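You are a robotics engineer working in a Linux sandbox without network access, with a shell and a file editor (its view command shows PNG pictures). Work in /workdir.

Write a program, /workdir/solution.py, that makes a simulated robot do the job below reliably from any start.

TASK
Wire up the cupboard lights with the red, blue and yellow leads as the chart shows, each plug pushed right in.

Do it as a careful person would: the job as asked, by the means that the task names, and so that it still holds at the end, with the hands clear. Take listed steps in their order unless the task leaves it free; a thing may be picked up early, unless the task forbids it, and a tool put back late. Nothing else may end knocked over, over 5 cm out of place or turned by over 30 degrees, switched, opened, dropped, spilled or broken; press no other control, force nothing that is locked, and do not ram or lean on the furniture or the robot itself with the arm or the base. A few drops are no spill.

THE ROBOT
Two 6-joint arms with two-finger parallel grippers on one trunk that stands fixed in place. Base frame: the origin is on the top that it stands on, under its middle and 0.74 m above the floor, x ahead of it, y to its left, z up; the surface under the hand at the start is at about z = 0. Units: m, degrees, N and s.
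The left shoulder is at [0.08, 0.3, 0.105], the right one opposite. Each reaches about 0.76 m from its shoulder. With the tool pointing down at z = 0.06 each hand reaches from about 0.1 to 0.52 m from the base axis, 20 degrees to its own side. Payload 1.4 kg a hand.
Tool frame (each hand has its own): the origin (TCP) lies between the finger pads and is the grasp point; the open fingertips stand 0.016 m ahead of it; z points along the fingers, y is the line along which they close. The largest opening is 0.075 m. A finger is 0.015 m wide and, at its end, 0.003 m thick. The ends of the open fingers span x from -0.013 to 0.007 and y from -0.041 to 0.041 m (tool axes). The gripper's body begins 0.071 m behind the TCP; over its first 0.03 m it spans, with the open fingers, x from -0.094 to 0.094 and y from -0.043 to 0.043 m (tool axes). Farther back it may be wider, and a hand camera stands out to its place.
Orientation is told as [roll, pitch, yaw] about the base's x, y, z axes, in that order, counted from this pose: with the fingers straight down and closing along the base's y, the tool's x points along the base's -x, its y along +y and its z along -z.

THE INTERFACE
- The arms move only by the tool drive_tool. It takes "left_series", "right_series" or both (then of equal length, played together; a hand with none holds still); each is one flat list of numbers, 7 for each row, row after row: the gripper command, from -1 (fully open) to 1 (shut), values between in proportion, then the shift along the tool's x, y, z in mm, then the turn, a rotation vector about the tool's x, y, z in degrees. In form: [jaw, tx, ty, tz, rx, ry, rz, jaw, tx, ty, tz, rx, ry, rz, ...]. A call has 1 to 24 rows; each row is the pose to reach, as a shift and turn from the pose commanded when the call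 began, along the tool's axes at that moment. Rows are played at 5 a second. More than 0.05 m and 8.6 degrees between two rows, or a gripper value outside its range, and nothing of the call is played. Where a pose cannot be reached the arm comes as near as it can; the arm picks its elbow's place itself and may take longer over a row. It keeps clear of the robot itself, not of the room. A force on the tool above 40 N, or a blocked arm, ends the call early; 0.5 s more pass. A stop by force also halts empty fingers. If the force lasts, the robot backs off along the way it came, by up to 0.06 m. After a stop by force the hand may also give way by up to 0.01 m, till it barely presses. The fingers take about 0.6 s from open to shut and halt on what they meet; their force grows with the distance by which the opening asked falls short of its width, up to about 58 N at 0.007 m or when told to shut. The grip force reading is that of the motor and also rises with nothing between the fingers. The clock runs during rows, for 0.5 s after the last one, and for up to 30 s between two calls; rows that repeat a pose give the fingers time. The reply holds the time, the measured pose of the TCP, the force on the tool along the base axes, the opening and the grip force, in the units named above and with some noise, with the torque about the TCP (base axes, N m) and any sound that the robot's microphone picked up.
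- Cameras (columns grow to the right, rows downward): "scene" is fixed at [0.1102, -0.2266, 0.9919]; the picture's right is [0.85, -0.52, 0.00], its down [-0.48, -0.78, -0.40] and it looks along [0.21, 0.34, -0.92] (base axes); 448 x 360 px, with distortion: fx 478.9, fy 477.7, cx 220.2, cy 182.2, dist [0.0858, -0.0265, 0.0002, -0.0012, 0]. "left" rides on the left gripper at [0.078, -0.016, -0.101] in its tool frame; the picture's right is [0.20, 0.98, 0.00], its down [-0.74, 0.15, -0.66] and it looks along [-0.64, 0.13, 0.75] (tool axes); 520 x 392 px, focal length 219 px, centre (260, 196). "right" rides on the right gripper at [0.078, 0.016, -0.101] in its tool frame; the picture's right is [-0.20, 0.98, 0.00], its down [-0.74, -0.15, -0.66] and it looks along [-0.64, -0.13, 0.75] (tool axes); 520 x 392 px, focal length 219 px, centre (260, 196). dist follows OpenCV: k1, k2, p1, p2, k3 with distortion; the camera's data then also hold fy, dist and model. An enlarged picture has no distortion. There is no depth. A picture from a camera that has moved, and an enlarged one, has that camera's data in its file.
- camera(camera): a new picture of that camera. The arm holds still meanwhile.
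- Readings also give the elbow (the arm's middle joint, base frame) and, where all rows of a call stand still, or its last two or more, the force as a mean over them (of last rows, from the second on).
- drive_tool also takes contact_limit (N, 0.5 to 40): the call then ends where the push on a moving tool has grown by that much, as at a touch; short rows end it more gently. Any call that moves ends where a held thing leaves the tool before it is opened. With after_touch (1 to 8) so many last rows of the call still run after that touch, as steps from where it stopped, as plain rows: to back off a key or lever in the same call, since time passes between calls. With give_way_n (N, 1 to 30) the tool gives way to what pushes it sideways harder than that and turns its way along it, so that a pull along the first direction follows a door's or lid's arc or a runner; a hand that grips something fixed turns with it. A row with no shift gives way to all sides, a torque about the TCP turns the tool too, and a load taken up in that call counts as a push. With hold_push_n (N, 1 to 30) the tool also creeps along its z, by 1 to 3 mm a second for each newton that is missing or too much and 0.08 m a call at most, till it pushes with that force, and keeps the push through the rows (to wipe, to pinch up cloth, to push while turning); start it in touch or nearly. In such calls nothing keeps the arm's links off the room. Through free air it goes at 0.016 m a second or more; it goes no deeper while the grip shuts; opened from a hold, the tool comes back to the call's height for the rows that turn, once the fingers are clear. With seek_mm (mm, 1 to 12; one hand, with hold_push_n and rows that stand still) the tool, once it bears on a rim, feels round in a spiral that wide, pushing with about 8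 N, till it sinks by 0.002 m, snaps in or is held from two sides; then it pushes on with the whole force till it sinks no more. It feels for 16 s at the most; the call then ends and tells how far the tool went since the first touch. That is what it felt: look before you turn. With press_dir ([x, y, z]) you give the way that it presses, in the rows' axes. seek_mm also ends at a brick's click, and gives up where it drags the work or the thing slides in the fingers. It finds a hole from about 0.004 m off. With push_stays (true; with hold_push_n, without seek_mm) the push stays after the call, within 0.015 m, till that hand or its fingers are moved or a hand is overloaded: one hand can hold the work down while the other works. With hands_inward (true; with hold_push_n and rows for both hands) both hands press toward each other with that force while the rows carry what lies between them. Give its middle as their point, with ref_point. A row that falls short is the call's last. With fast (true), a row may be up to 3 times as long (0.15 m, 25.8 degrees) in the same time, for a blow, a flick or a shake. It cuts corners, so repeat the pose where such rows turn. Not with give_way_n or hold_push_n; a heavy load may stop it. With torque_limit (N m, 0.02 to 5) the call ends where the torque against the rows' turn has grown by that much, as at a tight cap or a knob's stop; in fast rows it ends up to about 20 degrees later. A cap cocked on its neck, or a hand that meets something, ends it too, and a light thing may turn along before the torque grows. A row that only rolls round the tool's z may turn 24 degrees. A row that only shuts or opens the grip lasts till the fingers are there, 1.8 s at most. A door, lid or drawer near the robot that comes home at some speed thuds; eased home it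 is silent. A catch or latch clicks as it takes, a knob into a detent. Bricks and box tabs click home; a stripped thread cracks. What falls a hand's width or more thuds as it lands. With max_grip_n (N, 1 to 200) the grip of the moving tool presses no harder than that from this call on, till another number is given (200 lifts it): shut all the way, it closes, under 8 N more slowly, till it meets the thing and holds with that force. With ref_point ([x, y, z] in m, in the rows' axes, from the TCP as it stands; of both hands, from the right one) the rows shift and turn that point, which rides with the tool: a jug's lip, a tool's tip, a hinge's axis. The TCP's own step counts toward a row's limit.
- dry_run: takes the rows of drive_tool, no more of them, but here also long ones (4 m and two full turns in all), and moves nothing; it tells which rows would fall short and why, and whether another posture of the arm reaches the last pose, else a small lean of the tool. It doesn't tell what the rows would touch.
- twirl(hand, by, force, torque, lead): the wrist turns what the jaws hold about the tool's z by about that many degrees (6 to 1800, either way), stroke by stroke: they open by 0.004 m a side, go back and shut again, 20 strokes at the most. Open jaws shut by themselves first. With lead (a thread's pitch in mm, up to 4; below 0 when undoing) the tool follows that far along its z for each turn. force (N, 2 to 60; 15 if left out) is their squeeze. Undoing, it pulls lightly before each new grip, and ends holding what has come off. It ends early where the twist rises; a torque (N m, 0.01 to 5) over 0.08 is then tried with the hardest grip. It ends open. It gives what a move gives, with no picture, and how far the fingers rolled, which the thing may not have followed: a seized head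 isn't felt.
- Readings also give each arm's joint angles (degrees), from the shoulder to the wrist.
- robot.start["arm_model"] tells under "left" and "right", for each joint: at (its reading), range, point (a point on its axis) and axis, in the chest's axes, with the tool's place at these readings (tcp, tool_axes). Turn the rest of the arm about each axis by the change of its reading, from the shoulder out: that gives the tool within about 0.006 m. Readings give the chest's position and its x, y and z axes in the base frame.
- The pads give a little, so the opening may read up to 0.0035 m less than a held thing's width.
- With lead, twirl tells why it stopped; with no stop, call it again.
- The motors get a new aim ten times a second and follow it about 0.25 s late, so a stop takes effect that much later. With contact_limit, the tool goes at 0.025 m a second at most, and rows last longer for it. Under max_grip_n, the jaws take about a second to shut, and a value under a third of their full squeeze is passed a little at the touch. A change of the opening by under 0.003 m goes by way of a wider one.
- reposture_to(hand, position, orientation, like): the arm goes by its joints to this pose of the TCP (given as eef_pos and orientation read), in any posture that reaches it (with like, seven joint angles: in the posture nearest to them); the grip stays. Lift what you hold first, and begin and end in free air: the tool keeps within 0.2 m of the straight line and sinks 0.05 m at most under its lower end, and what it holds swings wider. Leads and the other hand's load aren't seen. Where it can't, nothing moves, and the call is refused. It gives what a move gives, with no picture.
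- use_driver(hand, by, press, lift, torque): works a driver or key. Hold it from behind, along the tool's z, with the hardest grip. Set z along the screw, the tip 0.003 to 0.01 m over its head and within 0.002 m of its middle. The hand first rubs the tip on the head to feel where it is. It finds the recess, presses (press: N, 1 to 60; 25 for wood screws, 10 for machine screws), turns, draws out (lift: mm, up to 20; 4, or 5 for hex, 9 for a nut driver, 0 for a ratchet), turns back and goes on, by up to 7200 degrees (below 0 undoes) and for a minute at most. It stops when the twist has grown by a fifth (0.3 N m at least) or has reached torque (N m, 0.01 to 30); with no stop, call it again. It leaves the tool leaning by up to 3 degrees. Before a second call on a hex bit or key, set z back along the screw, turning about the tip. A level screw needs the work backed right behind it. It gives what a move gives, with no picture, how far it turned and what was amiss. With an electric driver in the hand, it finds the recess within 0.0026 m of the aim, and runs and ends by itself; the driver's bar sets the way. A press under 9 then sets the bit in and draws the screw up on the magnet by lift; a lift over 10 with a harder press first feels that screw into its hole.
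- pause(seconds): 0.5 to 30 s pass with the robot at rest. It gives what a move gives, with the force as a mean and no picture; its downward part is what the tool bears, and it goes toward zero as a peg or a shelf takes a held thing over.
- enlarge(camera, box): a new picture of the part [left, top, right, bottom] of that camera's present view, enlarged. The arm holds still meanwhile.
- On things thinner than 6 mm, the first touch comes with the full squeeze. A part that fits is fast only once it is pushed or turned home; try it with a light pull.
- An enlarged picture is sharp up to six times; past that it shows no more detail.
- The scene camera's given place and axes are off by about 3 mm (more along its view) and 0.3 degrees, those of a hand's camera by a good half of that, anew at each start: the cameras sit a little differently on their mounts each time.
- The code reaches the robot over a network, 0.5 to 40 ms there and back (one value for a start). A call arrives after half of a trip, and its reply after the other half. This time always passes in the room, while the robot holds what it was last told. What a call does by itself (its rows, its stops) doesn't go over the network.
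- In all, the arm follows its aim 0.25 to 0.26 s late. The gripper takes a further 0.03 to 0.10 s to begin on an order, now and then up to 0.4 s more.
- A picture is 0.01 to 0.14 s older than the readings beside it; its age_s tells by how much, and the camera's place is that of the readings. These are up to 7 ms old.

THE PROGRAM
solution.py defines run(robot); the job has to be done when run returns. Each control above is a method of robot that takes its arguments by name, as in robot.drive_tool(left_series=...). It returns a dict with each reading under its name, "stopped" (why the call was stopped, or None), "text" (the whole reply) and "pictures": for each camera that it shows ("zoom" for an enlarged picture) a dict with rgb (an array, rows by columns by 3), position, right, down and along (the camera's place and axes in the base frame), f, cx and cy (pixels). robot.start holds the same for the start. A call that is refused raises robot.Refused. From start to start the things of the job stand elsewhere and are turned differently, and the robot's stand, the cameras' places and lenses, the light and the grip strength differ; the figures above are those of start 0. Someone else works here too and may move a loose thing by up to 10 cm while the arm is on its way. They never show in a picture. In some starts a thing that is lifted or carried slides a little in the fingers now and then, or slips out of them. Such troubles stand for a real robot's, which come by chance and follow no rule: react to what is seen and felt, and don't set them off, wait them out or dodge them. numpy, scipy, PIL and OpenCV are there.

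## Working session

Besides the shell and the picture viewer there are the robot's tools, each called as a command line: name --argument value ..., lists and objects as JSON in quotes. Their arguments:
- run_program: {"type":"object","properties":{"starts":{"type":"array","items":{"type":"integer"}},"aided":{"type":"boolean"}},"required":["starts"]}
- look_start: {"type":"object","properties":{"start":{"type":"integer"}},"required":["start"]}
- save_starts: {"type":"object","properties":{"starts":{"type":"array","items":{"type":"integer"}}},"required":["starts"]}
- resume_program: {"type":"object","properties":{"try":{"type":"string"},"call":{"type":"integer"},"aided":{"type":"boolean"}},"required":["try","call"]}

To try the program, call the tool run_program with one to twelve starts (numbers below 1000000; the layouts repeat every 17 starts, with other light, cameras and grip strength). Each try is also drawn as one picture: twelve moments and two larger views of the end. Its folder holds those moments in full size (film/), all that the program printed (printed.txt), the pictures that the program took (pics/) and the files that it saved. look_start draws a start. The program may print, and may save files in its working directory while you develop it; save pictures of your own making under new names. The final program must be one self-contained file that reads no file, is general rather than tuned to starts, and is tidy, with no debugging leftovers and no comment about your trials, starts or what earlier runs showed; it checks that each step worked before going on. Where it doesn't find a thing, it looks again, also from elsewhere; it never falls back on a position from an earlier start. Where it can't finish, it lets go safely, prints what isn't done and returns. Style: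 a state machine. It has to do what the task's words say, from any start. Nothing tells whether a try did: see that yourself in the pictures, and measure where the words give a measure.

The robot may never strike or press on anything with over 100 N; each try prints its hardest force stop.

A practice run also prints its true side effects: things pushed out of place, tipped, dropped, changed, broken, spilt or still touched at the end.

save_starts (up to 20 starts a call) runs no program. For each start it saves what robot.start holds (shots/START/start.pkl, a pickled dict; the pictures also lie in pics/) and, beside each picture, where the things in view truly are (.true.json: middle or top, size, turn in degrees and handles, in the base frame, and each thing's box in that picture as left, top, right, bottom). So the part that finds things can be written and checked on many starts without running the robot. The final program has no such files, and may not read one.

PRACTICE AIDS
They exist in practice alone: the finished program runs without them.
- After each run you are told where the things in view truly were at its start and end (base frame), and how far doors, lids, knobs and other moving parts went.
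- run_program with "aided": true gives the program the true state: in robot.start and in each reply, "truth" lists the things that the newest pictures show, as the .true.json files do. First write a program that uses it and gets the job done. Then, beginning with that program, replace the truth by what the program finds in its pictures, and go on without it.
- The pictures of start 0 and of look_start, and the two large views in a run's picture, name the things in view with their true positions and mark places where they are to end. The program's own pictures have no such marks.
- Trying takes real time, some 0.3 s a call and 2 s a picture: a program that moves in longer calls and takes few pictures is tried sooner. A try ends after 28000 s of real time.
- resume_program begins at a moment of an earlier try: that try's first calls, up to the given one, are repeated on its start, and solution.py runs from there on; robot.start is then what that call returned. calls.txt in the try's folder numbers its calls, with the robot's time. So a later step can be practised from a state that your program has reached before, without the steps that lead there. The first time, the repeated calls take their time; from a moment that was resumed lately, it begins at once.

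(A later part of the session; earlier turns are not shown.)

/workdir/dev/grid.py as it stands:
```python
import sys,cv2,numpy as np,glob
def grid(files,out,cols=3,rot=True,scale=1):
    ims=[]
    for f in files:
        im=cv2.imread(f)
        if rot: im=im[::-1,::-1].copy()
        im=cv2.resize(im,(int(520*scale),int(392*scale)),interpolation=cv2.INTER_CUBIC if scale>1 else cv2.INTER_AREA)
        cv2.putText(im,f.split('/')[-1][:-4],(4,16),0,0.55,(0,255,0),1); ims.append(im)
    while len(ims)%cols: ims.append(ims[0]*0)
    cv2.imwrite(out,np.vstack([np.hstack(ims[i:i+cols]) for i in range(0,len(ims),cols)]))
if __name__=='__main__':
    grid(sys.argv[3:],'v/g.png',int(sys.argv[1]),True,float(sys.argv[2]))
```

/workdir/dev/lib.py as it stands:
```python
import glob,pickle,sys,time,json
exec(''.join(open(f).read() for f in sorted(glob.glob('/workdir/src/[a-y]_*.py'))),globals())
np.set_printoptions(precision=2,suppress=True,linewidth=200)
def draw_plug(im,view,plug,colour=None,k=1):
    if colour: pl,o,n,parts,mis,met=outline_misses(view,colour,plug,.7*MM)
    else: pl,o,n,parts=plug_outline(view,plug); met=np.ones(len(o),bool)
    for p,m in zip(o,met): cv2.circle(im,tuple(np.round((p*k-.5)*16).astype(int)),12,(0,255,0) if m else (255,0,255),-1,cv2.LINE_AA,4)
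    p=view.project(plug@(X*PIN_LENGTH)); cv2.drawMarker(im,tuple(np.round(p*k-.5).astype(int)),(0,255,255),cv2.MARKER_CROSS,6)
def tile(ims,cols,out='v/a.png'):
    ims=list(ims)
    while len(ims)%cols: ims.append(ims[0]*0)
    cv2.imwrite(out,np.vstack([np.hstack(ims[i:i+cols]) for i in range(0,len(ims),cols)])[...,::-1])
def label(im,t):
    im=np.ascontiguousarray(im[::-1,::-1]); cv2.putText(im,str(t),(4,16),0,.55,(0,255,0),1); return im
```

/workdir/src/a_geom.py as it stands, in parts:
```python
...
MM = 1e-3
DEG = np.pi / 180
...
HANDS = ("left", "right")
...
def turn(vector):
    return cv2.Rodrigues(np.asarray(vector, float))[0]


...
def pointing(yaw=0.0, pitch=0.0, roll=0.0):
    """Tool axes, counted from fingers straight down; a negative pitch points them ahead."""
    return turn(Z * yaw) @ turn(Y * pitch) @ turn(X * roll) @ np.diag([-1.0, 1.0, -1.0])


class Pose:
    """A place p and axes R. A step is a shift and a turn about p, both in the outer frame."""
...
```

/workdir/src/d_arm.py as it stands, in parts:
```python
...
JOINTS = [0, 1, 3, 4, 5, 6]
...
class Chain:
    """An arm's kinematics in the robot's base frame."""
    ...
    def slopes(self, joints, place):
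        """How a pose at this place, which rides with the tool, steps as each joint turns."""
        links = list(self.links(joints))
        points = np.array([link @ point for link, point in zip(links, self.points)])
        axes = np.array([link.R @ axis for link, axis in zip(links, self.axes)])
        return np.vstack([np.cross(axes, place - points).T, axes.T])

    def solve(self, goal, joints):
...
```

View /workdir/v/g.png

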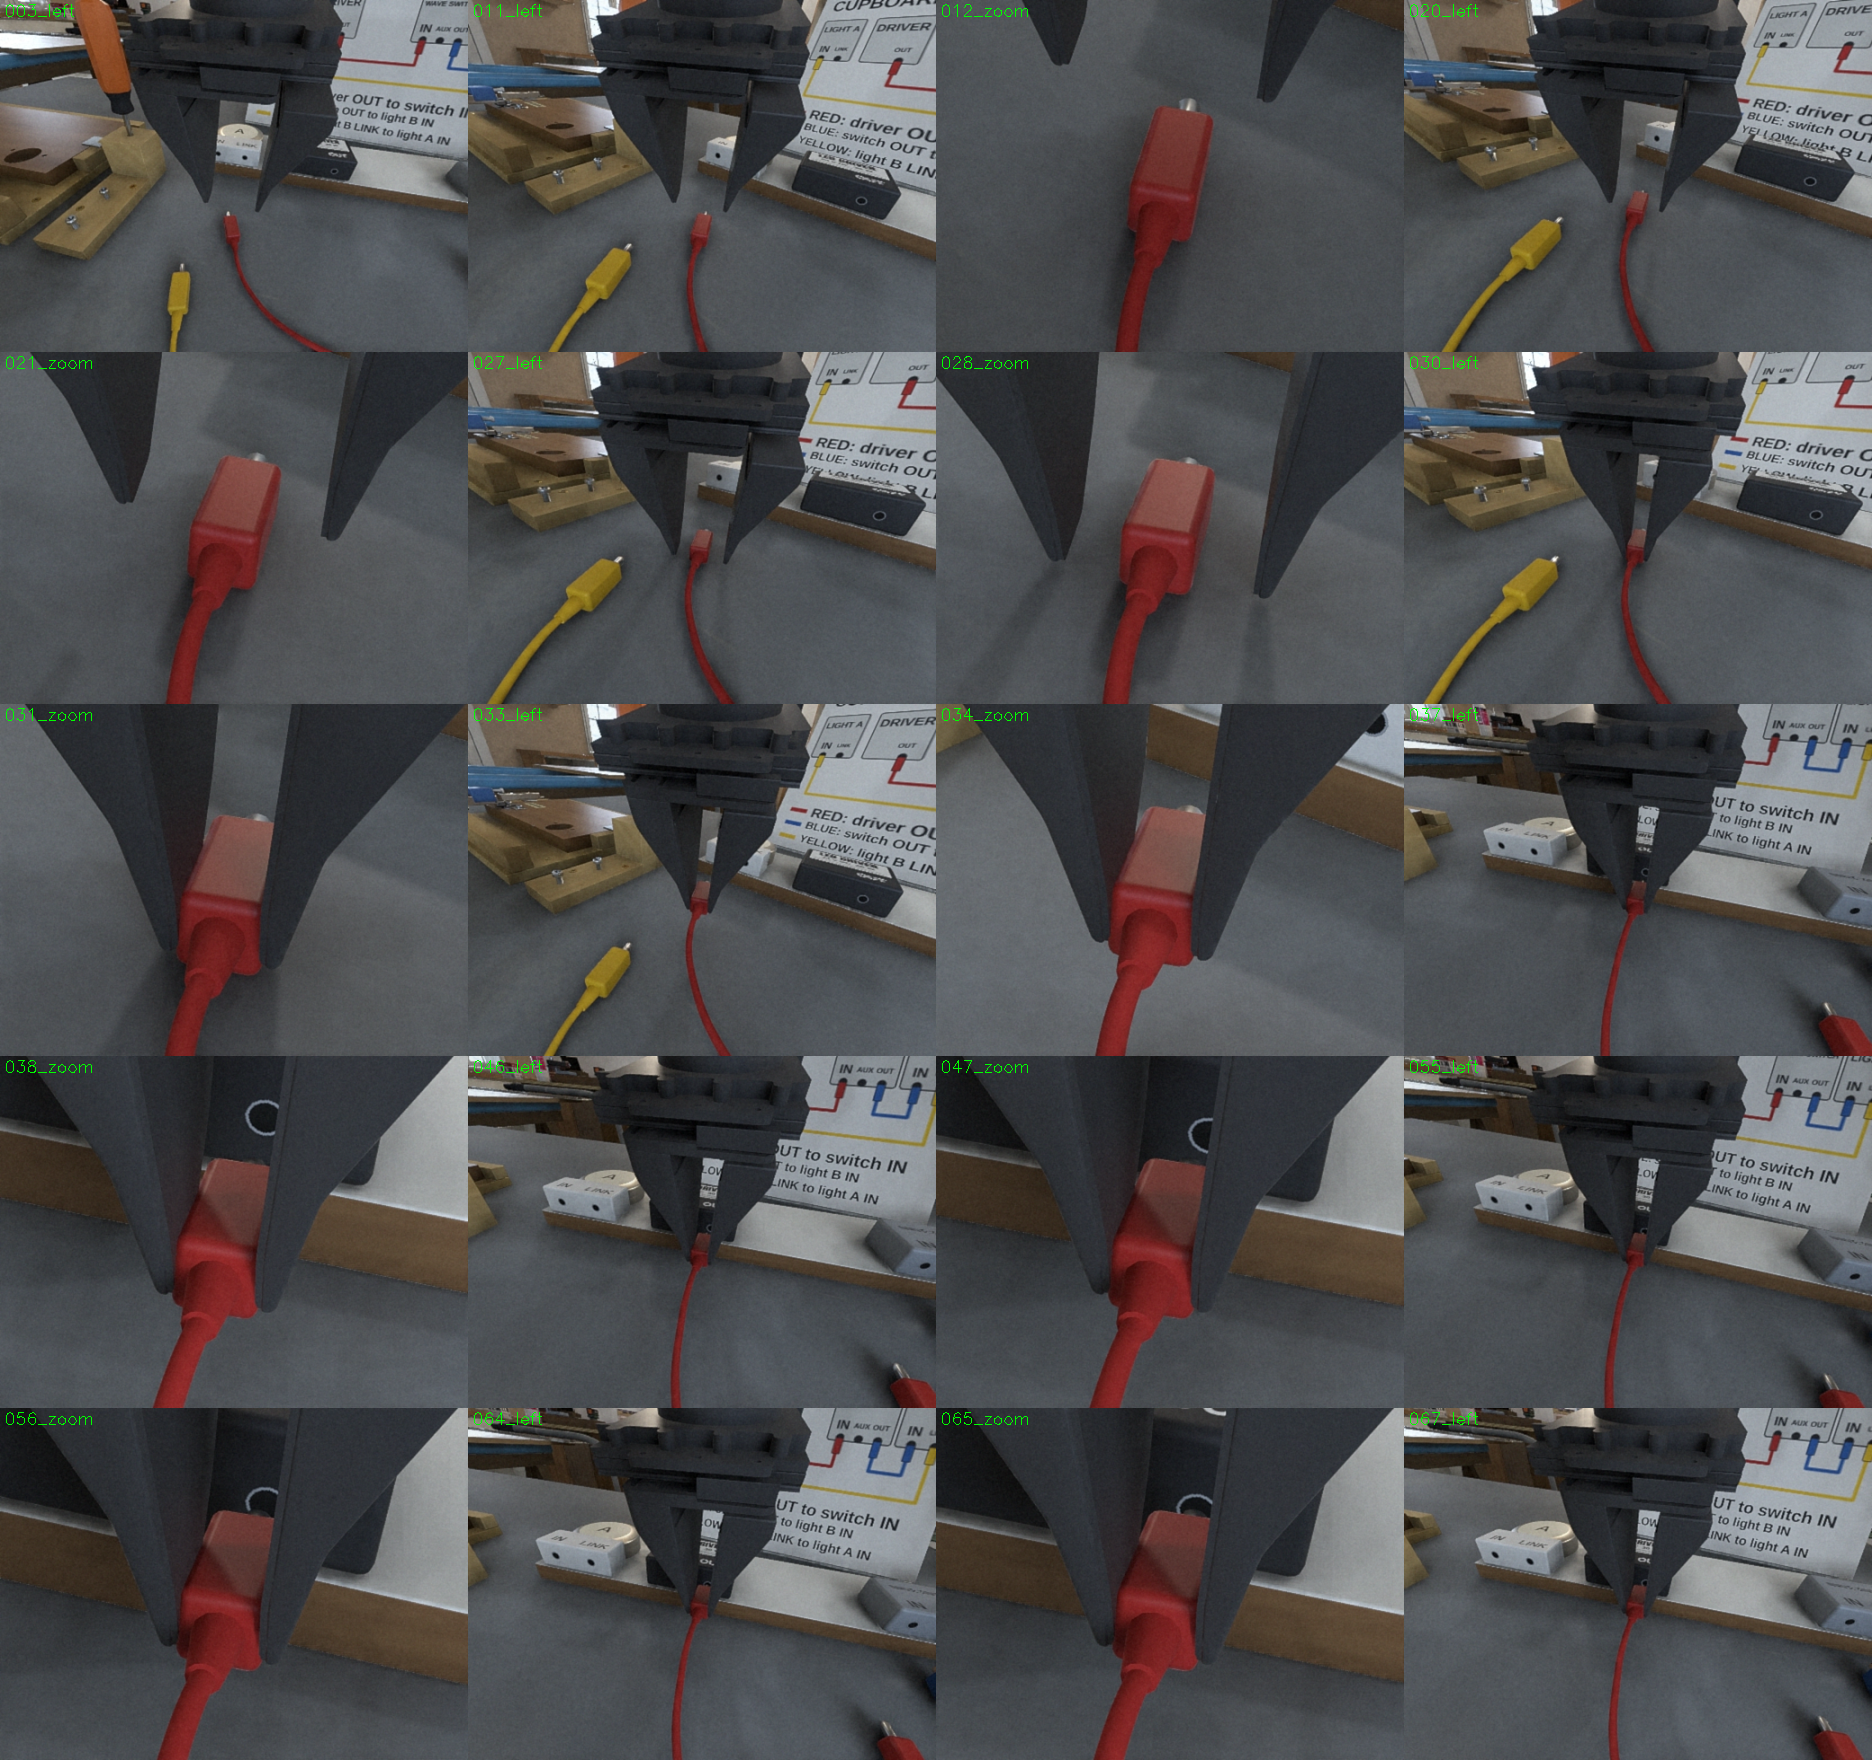

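```bash
cd /workdir && cat > dev/stiff.py <<'E'
import sys; sys.path.insert(0,'dev')
from lib import *
log=pickle.load(open(sys.argv[1]+'/log.pkl','rb')); st=log[0][2]
for h in HANDS:
    ch=Chain(st['arm_model'][h],st['chest position'])
    def rd(o):
        r,p,y=np.array(o[h+'_orientation'])*DEG; return Pose(o[h+'_eef_pos'],pointing(y,p,r))
    cmd=rd(st); T=[];Lg=[];dq=[];qp=ch.zero
    for i,(n,k,o) in enumerate(log):
        if h+'_series' not in k: continue
        r=np.array(k[h+'_series'][-6:]); cmd=cmd@Pose(r[:3]*MM,turn(r[3:]*DEG))
        q=ch.solve(rd(o),np.array(o[h+'_joint angles'])[JOINTS]*DEG); qc=ch.solve(cmd,q)
        tau=-ch.slopes(q,rd(o).p).T@np.r_[o[h+'_contact_force'],o[h+'_moment']]
        T.append(tau); Lg.append(qc-q); dq.append(q-qp); qp=q
    T=np.array(T);Lg=np.array(Lg);dq=np.array(dq)
    for j in range(6):
        A=np.c_[Lg[:,j],np.ones(len(T))]; c=np.linalg.lstsq(A,T[:,j],rcond=None)[0]
        up=dq[:,j]>.15*DEG; dn=dq[:,j]<-.15*DEG
        print(h,j,'K %.1f off %.3f res %.3f'%(*c,(A@c-T[:,j]).std()),'up',np.percentile(Lg[up,j],[10,50,90])/DEG,'dn',np.percentile(Lg[dn,j],[10,50,90])/DEG)
    print(ch.slopes(q,rd(o).p))
E
python3 dev/stiff.py runs/006_start14; sed -n 70,150p runs/006_start14/printed.txt | grep -v held | cut -c1-170
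```

```text
left 0 K 38.5 off -0.126 res 0.189 up [0.08 0.25 0.43] dn [-0.51 -0.18 -0.05]
left 1 K -18.9 off -0.130 res 0.419 up [0.6  0.83 1.05] dn [-1.1  -0.78 -0.49]
left 2 K 91.9 off -0.012 res 0.502 up [0.41 0.63 0.87] dn [-1.15 -1.06 -0.7 ]
left 3 K -7.2 off -0.219 res 0.892 up [-1.16  0.58  0.75] dn [-1.1  -0.86 -0.37]
left 4 K -10.1 off 0.051 res 0.143 up [0.49 0.69 0.85] dn [-0.55 -0.29  0.29]
left 5 K 4.4 off -0.005 res 0.078 up [0.47 0.71 0.99] dn [-0.55 -0.41 -0.28]
[[-0.02  0.   -0.25 -0.24  0.01  0.  ]
 [-0.19 -0.    0.01  0.01  0.17 -0.05]
 [-0.   -0.17 -0.23  0.03 -0.01  0.  ]
 [ 0.    0.03  0.03  0.03  1.   -0.09]
 [ 0.    1.    1.    1.   -0.03  0.07]
 [-1.   -0.   -0.   -0.    0.09  0.99]]
right 0 K 56.6 off -0.017 res 0.239 up [0.05 0.17 0.29] dn [-0.9  -0.23 -0.1 ]
right 1 K -23.8 off -0.175 res 0.549 up [0.76 0.96 1.25] dn [-1.47 -1.22 -0.67]
right 2 K 117.4 off -0.126 res 0.599 up [0.27 0.71 1.04] dn [-1.4  -1.02 -0.49]
right 3 K 6.8 off -0.286 res 1.310 up [-1.85  0.2   0.68] dn [-0.85 -0.5   0.41]
right 4 K 5.6 off 0.024 res 0.157 up [0.45 0.61 0.9 ] dn [-0.6  -0.1   1.67]
right 5 K -3.7 off 0.027 res 0.164 up [0.28 0.55 0.96] dn [-0.97 -0.65 -0.44]
[[-0.16  0.01 -0.21 -0.2   0.1   0.  ]
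 [ 0.19  0.   -0.15 -0.14 -0.14  0.04]
 [ 0.   -0.23 -0.23  0.02 -0.02  0.  ]
 [ 0.   -0.58 -0.58 -0.58 -0.82  0.07]
 [ 0.    0.82  0.82  0.82 -0.57  0.01]
 [ 1.   -0.   -0.    0.   -0.07 -1.  ]]
109 moved [-104.05  -36.96   32.01] [-105.34  -32.03   32.69] [  1.1  -20.03  -3.58] F [ 0.59 -0.8   0.91] lag [ 0.01  0.93  0.65 -0.83 -0.58  0.28] gap 34.0 0.0 None []
114 settled [-104.04  -36.71   31.9 ] [  1.32 -19.86  -4.34] F [-2.55 -4.17 -0.6 ] lag [-0.37  0.74 -0.73 -0.26 -0.46  0.23] gap 34.0 0.0 None []
115 seen 0 [-104.04  -36.71   31.9 ] [  1.32 -19.86  -4.34] F [-2.55 -4.17 -0.6 ] lag [-0.37  0.74 -0.73 -0.26 -0.46  0.23] gap 34.0 0.0 None []
   plug [-81.79 -38.62   6.11] -4.095724980868679 0.7553191489361702 0.9919174
117 moved [-104.02  -37.02   17.51] [-102.02  -33.09   18.94] [  1.12 -20.54  -5.45] F [ 1.08 -0.51  2.41] lag [ 0.26  0.91  0.89 -1.06  0.72  0.51] gap 34.0 0.1 None []
122 settled [-104.19  -37.43   17.4 ] [  1.53 -21.03  -5.76] F [3.86 5.86 1.1 ] lag [ 0.23 -1.19  0.91  0.5   0.36  0.34] gap 34.0 0.0 None []
123 seen 0 [-104.19  -37.43   17.4 ] [  1.53 -21.03  -5.76] F [3.86 5.86 1.1 ] lag [ 0.23 -1.19  0.91  0.5   0.36  0.34] gap 34.0 0.0 None []
   plug [-82.52 -37.49   6.03] -2.7117861283576588 0.6931818181818182 0.9302326
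125 gripped [-105.2   -39.72   17.25] [  0.94 -21.    -5.56] F [2.75 3.87 0.1 ] lag [ 0.18 -1.13  0.84 -0.01  0.14  0.32] gap 11.8 53.8 None []
126 seen 0 [-105.2   -39.72   17.25] [  0.94 -21.    -5.56] F [2.75 3.87 0.1 ] lag [ 0.18 -1.13  0.84 -0.01  0.14  0.32] gap 11.8 53.8 None []
128 lifted [-106.84  -42.56   48.07] [  0.26 -20.66  -5.27] F [ 0.71 -0.72 -2.99] lag [ 0.21 -0.99 -0.65  0.5   0.18  0.4 ] gap 11.8 53.8 None []
131 near [-48.38 -76.94  41.08] [  2.52 -17.27  -2.16] F [-4.14 -3.86 -1.51] lag [-0.24  0.74 -0.98 -0.59 -0.69 -0.93] gap 11.8 53.9 None []
132 seen 9 [-48.85 -75.85  43.01] [  2.49 -17.5   -2.04] F [-4.14 -3.86 -1.51] lag [-0.24  0.74 -0.98 -0.59 -0.69 -0.93] gap 11.8 53.9 None []
134 moved [-44.6  -82.8   42.78] [  1.18 -14.83  -1.35] F [-4.94 -4.95 -1.81] lag [-0.24  0.94 -0.87  0.67 -0.62 -0.65] gap 11.8 54.3 None []
139 settled [-41.45 -79.93  44.14] [  1.43 -14.58  -1.28] F [0.61 1.6  2.  ] lag [-0.08  0.71  0.82 -0.01 -0.29 -0.43] gap 11.8 54.1 None []
140 seen 10 [-41.32 -79.43  45.  ] [  1.44 -14.63  -1.21] F [0.61 1.6  2.  ] lag [-0.08  0.71  0.82 -0.01 -0.29 -0.43] gap 11.8 54.1 None []
142 moved [-42.08 -80.8   44.81] [  1.35 -12.9   -2.87] F [-5.24 -4.75 -1.92] lag [-0.19  0.82 -0.62  0.38 -0.37  0.89] gap 11.8 54.0 None []
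147 settled [-38.15 -78.99  45.29] [  1.74 -12.97  -3.61] F [0.3 1.  1.7] lag [-0.13  0.62  0.59  0.28 -0.26  0.5 ] gap 11.8 54.1 None []
148 seen 9 [-38.29 -78.16  46.19] [  1.68 -13.13  -3.51] F [0.3 1.  1.7] lag [-0.13  0.62  0.59  0.28 -0.26  0.5 ] gap 11.8 54.1 None []
150 moved [-42.47 -81.36  44.44] [  0.5  -12.53  -1.02] F [1.2  1.29 1.3 ] lag [ 0.16  0.59  0.58  0.83 -0.26 -0.52] gap 11.8 53.8 None []
155 settled [-38.82 -80.51  45.47] [  0.62 -12.43  -1.09] F [ 2.53  2.67 -0.29] lag [-0.08 -0.95  0.61  0.31 -0.15 -0.26] gap 11.8 54.0 None []
156 seen 10 [-39.   -80.13  45.26] [  0.56 -12.43  -1.14] F [ 2.53  2.67 -0.29] lag [-0.08 -0.95  0.61  0.31 -0.15 -0.26] gap 11.8 54.0 None []
158 push 0 [-41.52 -82.86  44.72] [ -0.19 -11.79  -1.05] F [-3.32 -3.18 -1.81] lag [-0.1   0.73 -0.67  0.45 -0.24 -0.32] gap 11.8 54.0 None []
161 push 3 [-40.47 -82.83  46.74] [ -0.03 -11.82  -1.23] F [-5.03 -4.46 -2.02] lag [-0.27  1.18 -0.98  0.39 -0.31 -0.68] gap 11.8 53.9 None []
164 push 6 [-37.04 -83.02  47.2 ] [  0.09 -11.82  -1.37] F [-5.13 -3.86 -1.62] lag [-0.18  1.24 -0.96  0.37 -0.26 -0.77] gap 11.8 53.9 None []
167 push 9 [-34.03 -82.84  47.33] [ -0.04 -11.87  -1.27] F [-5.93 -4.05 -1.72] lag [-0.21  1.13 -0.82  0.28 -0.32 -0.71] gap 11.8 53.9 None []
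170 push 12 [-30.88 -82.76  46.9 ] [  0.   -11.86  -1.34] F [-5.74 -4.55 -1.02] lag [-0.22  1.07 -0.82  0.33 -0.32 -0.72] gap 11.8 54.1 None []
173 push 15 [-30.81 -82.53  46.74] [ -0.2  -11.7   -1.21] F [-5.62 -3.56 -2.82] lag [-0.5   1.22 -1.09  0.15 -0.35 -0.94] gap 11.8 53.8 None []
176 push 18 [-30.32 -82.7   46.94] [ -0.13 -11.17  -1.12] F [-6.83 -4.24 -1.13] lag [-0.57  1.32 -1.2  -0.19  0.01 -0.97] gap 11.8 53.8 None []
179 push 22 [-29.99 -82.95  46.76] [ -0.21 -10.41  -0.89] F [-6.43 -4.85 -2.72] lag [-0.71  1.37 -1.24 -0.75  0.45 -0.99] gap 11.8 53.8 None []
182 push 26 [-29.75 -83.03  45.13] [-0.35 -9.65 -0.58] F [-8.42 -4.13 -2.24] lag [-0.89  1.27 -1.47 -1.05  0.81 -0.95] gap 11.8 54.5 None []
185 push 31 [-29.21 -83.26  45.56] [-0.35 -8.69 -0.13] F [-8.93 -4.12 -0.94] lag [-1.07  1.31 -1.46 -1.79  1.4  -0.72] gap 11.8 54.0 None []
188 push 36 [-28.95 -83.31  45.85] [-0.38 -7.64  0.22] F [-9.53 -3.41 -0.35] lag [-1.25  1.25 -1.33 -2.67  2.02 -0.68] gap 11.8 54.3 None []
191 relaxed [-30.95 -82.83  46.99] [-0.26 -7.33  0.32] F [-2.31 -1.58 -0.31] lag [-0.1   0.11 -0.01 -0.25  0.28 -0.02] gap 11.8 54.2 None []
194 opened [-29.43 -83.34  46.26] [-0.32 -7.51  0.24] F [-3.11 -1.88 -1.61] lag [-0.08  0.09  0.02 -0.25  0.28  0.01] gap 24.1 0.1 None []
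197 up [-41.15 -83.87  86.37] [-0.84 -7.26 -0.67] F [ 1.9  -0.52 -1.39] lag [ 0.18 -1.24 -0.49  0.69  0.64  0.46] gap 24.1 0.1 None []
201 over [-66.25 -94.84  79.01] [  0.75 -11.04  -0.86] F [-3.34 -4.87 -1.51] lag [ 0.16  0.76 -0.85 -0.34  0.61  0.67] gap 34.0 0.1 None []
10 [-0.04 -0.1   0.01] [(array([-28.95, -99.56,   6.59]), np.float64(-18.09442644877428), np.float64(0.8888888888888888))]
203 moved [-50.14 -92.64  54.01] [-46.99 -88.44  54.92] [  1.42 -20.76 -18.99] F [0.29 0.7  2.4 ] lag [ 0.24  1.09  0.5  -0.39  0.72  0.97] gap 34.0 0.1 None []
208 settled [-50.26 -92.44  54.02] [  0.99 -20.73 -19.16] F [-0.2 -1.3 -1.8] lag [ 0.37 -1.53 -0.51 -0.43  0.53  0.64] gap 34.0 0.0 None []
209 seen 5 [-50.51 -92.56  53.09] [  0.89 -20.62 -18.95] F [-0.2 -1.3 -1.8] lag [ 0.37 -1.53 -0.51 -0.43  0.53  0.64] gap 34.0 0.0 None []
   plug [ -30.12 -100.73    6.48] -19.80931468649958 0.34 0.6398828
211 moved [-51.09 -93.18  32.01] [-48.76 -92.32  30.56] [  1.09 -19.67 -21.07] F [0.39 0.2  1.8 ] lag [ 0.15  0.92  0.21 -0.58 -0.3   1.09] gap 34.0 0.1 None []
216 settled [-52.6  -93.49  31.88] [  1.51 -19.83 -21.5 ] F [-2.32 -2.58 -0.81] lag [ 0.13  0.93 -0.98 -0.16 -0.37  0.5 ] gap 34.0 0.1 None []
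217 seen 0 [-52.6  -93.49  31.88] [  1.51 -19.83 -21.5 ] F [-2.32 -2.58 -0.81] lag [ 0.13  0.93 -0.98 -0.16 -0.37  0.5 ] gap 34.0 0.1 None []
   plug [ -31.24 -101.01    6.45] -21.66229088791801 0.2872340425531915 0.63949984
219 moved [-51.95 -92.79  17.51] [-48.61 -83.29  23.19] [  2.5  -20.31 -23.12] F [-2.64 -4.08 -0.11] lag [-0.04  1.2  -0.28 -0.79  1.31  0.48] gap 34.0 0.5 None []
224 settled [-51.77 -93.39  18.3 ] [  1.78 -20.79 -23.51] F [-4.13 -4.57 -1.02] lag [ 0.26  0.89 -0.73  0.34  0.61  0.29] gap 34.0 0.1 None []
225 seen 0 [-51.77 -93.39  18.3 ] [  1.78 -20.79 -23.51] F [-4.13 -4.57 -1.02] lag [ 0.26  0.89 -0.73  0.34  0.61  0.29] gap 34.0 0.1 None []
   plug [ -25.36 -114.12    6.5 ] -23.26481686746224 0.14285714285714285 0.3387784
227 gripped [-51.77 -92.89  18.8 ] [  1.68 -20.79 -23.41] F [-2.64 -4.18 -0.31] lag [ 0.19  0.78 -0.45  0.07  0.59  0.3 ] gap 24.4 54.1 None []
228 seen 0 [-51.77 -92.89  18.8 ] [  1.68 -20.79 -23.41] F [-2.64 -4.18 -0.31] lag [ 0.19  0.78 -0.45  0.07  0.59  0.3 ] gap 24.4 54.1 None []
230 lifted [-53.49 -94.85  48.89] [  0.79 -20.55 -23.11] F [-0.19 -0.91 -3.  ] lag [ 0.18 -1.32 -0.36  0.36  0.55  0.28] gap 24.4 53.6 None []
233 near [ -53.83 -133.83   52.71] [  7.22 -16.76   0.22] F [-2.8  -0.88 -0.62] lag [-0.36  1.11 -0.5  -0.87 -0.35 -1.08] gap 24.4 54.2 None []
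234 seen 9 [ -55.03 -134.16   53.42] [  7.15 -16.62   0.39] F [-2.8  -0.88 -0.62] lag [-0.36  1.11 -0.5  -0.87 -0.35 -1.08] gap 24.4 54.2 None []
236 moved [ -50.99 -138.78   48.2 ] [  2.45 -14.13  -0.81] F [-5.02 -3.26 -1.62] lag [-0.43  1.16 -1.37  1.05  0.65  0.43] gap 24.4 53.5 None []
```

```bash
cd /workdir && python3 dev/grid.py 4 0.9 $(ls runs/006_start14/pics/*zoom.png | sed -n '16,22p;26,29p;42,50p')
```

```text
(no output)
```

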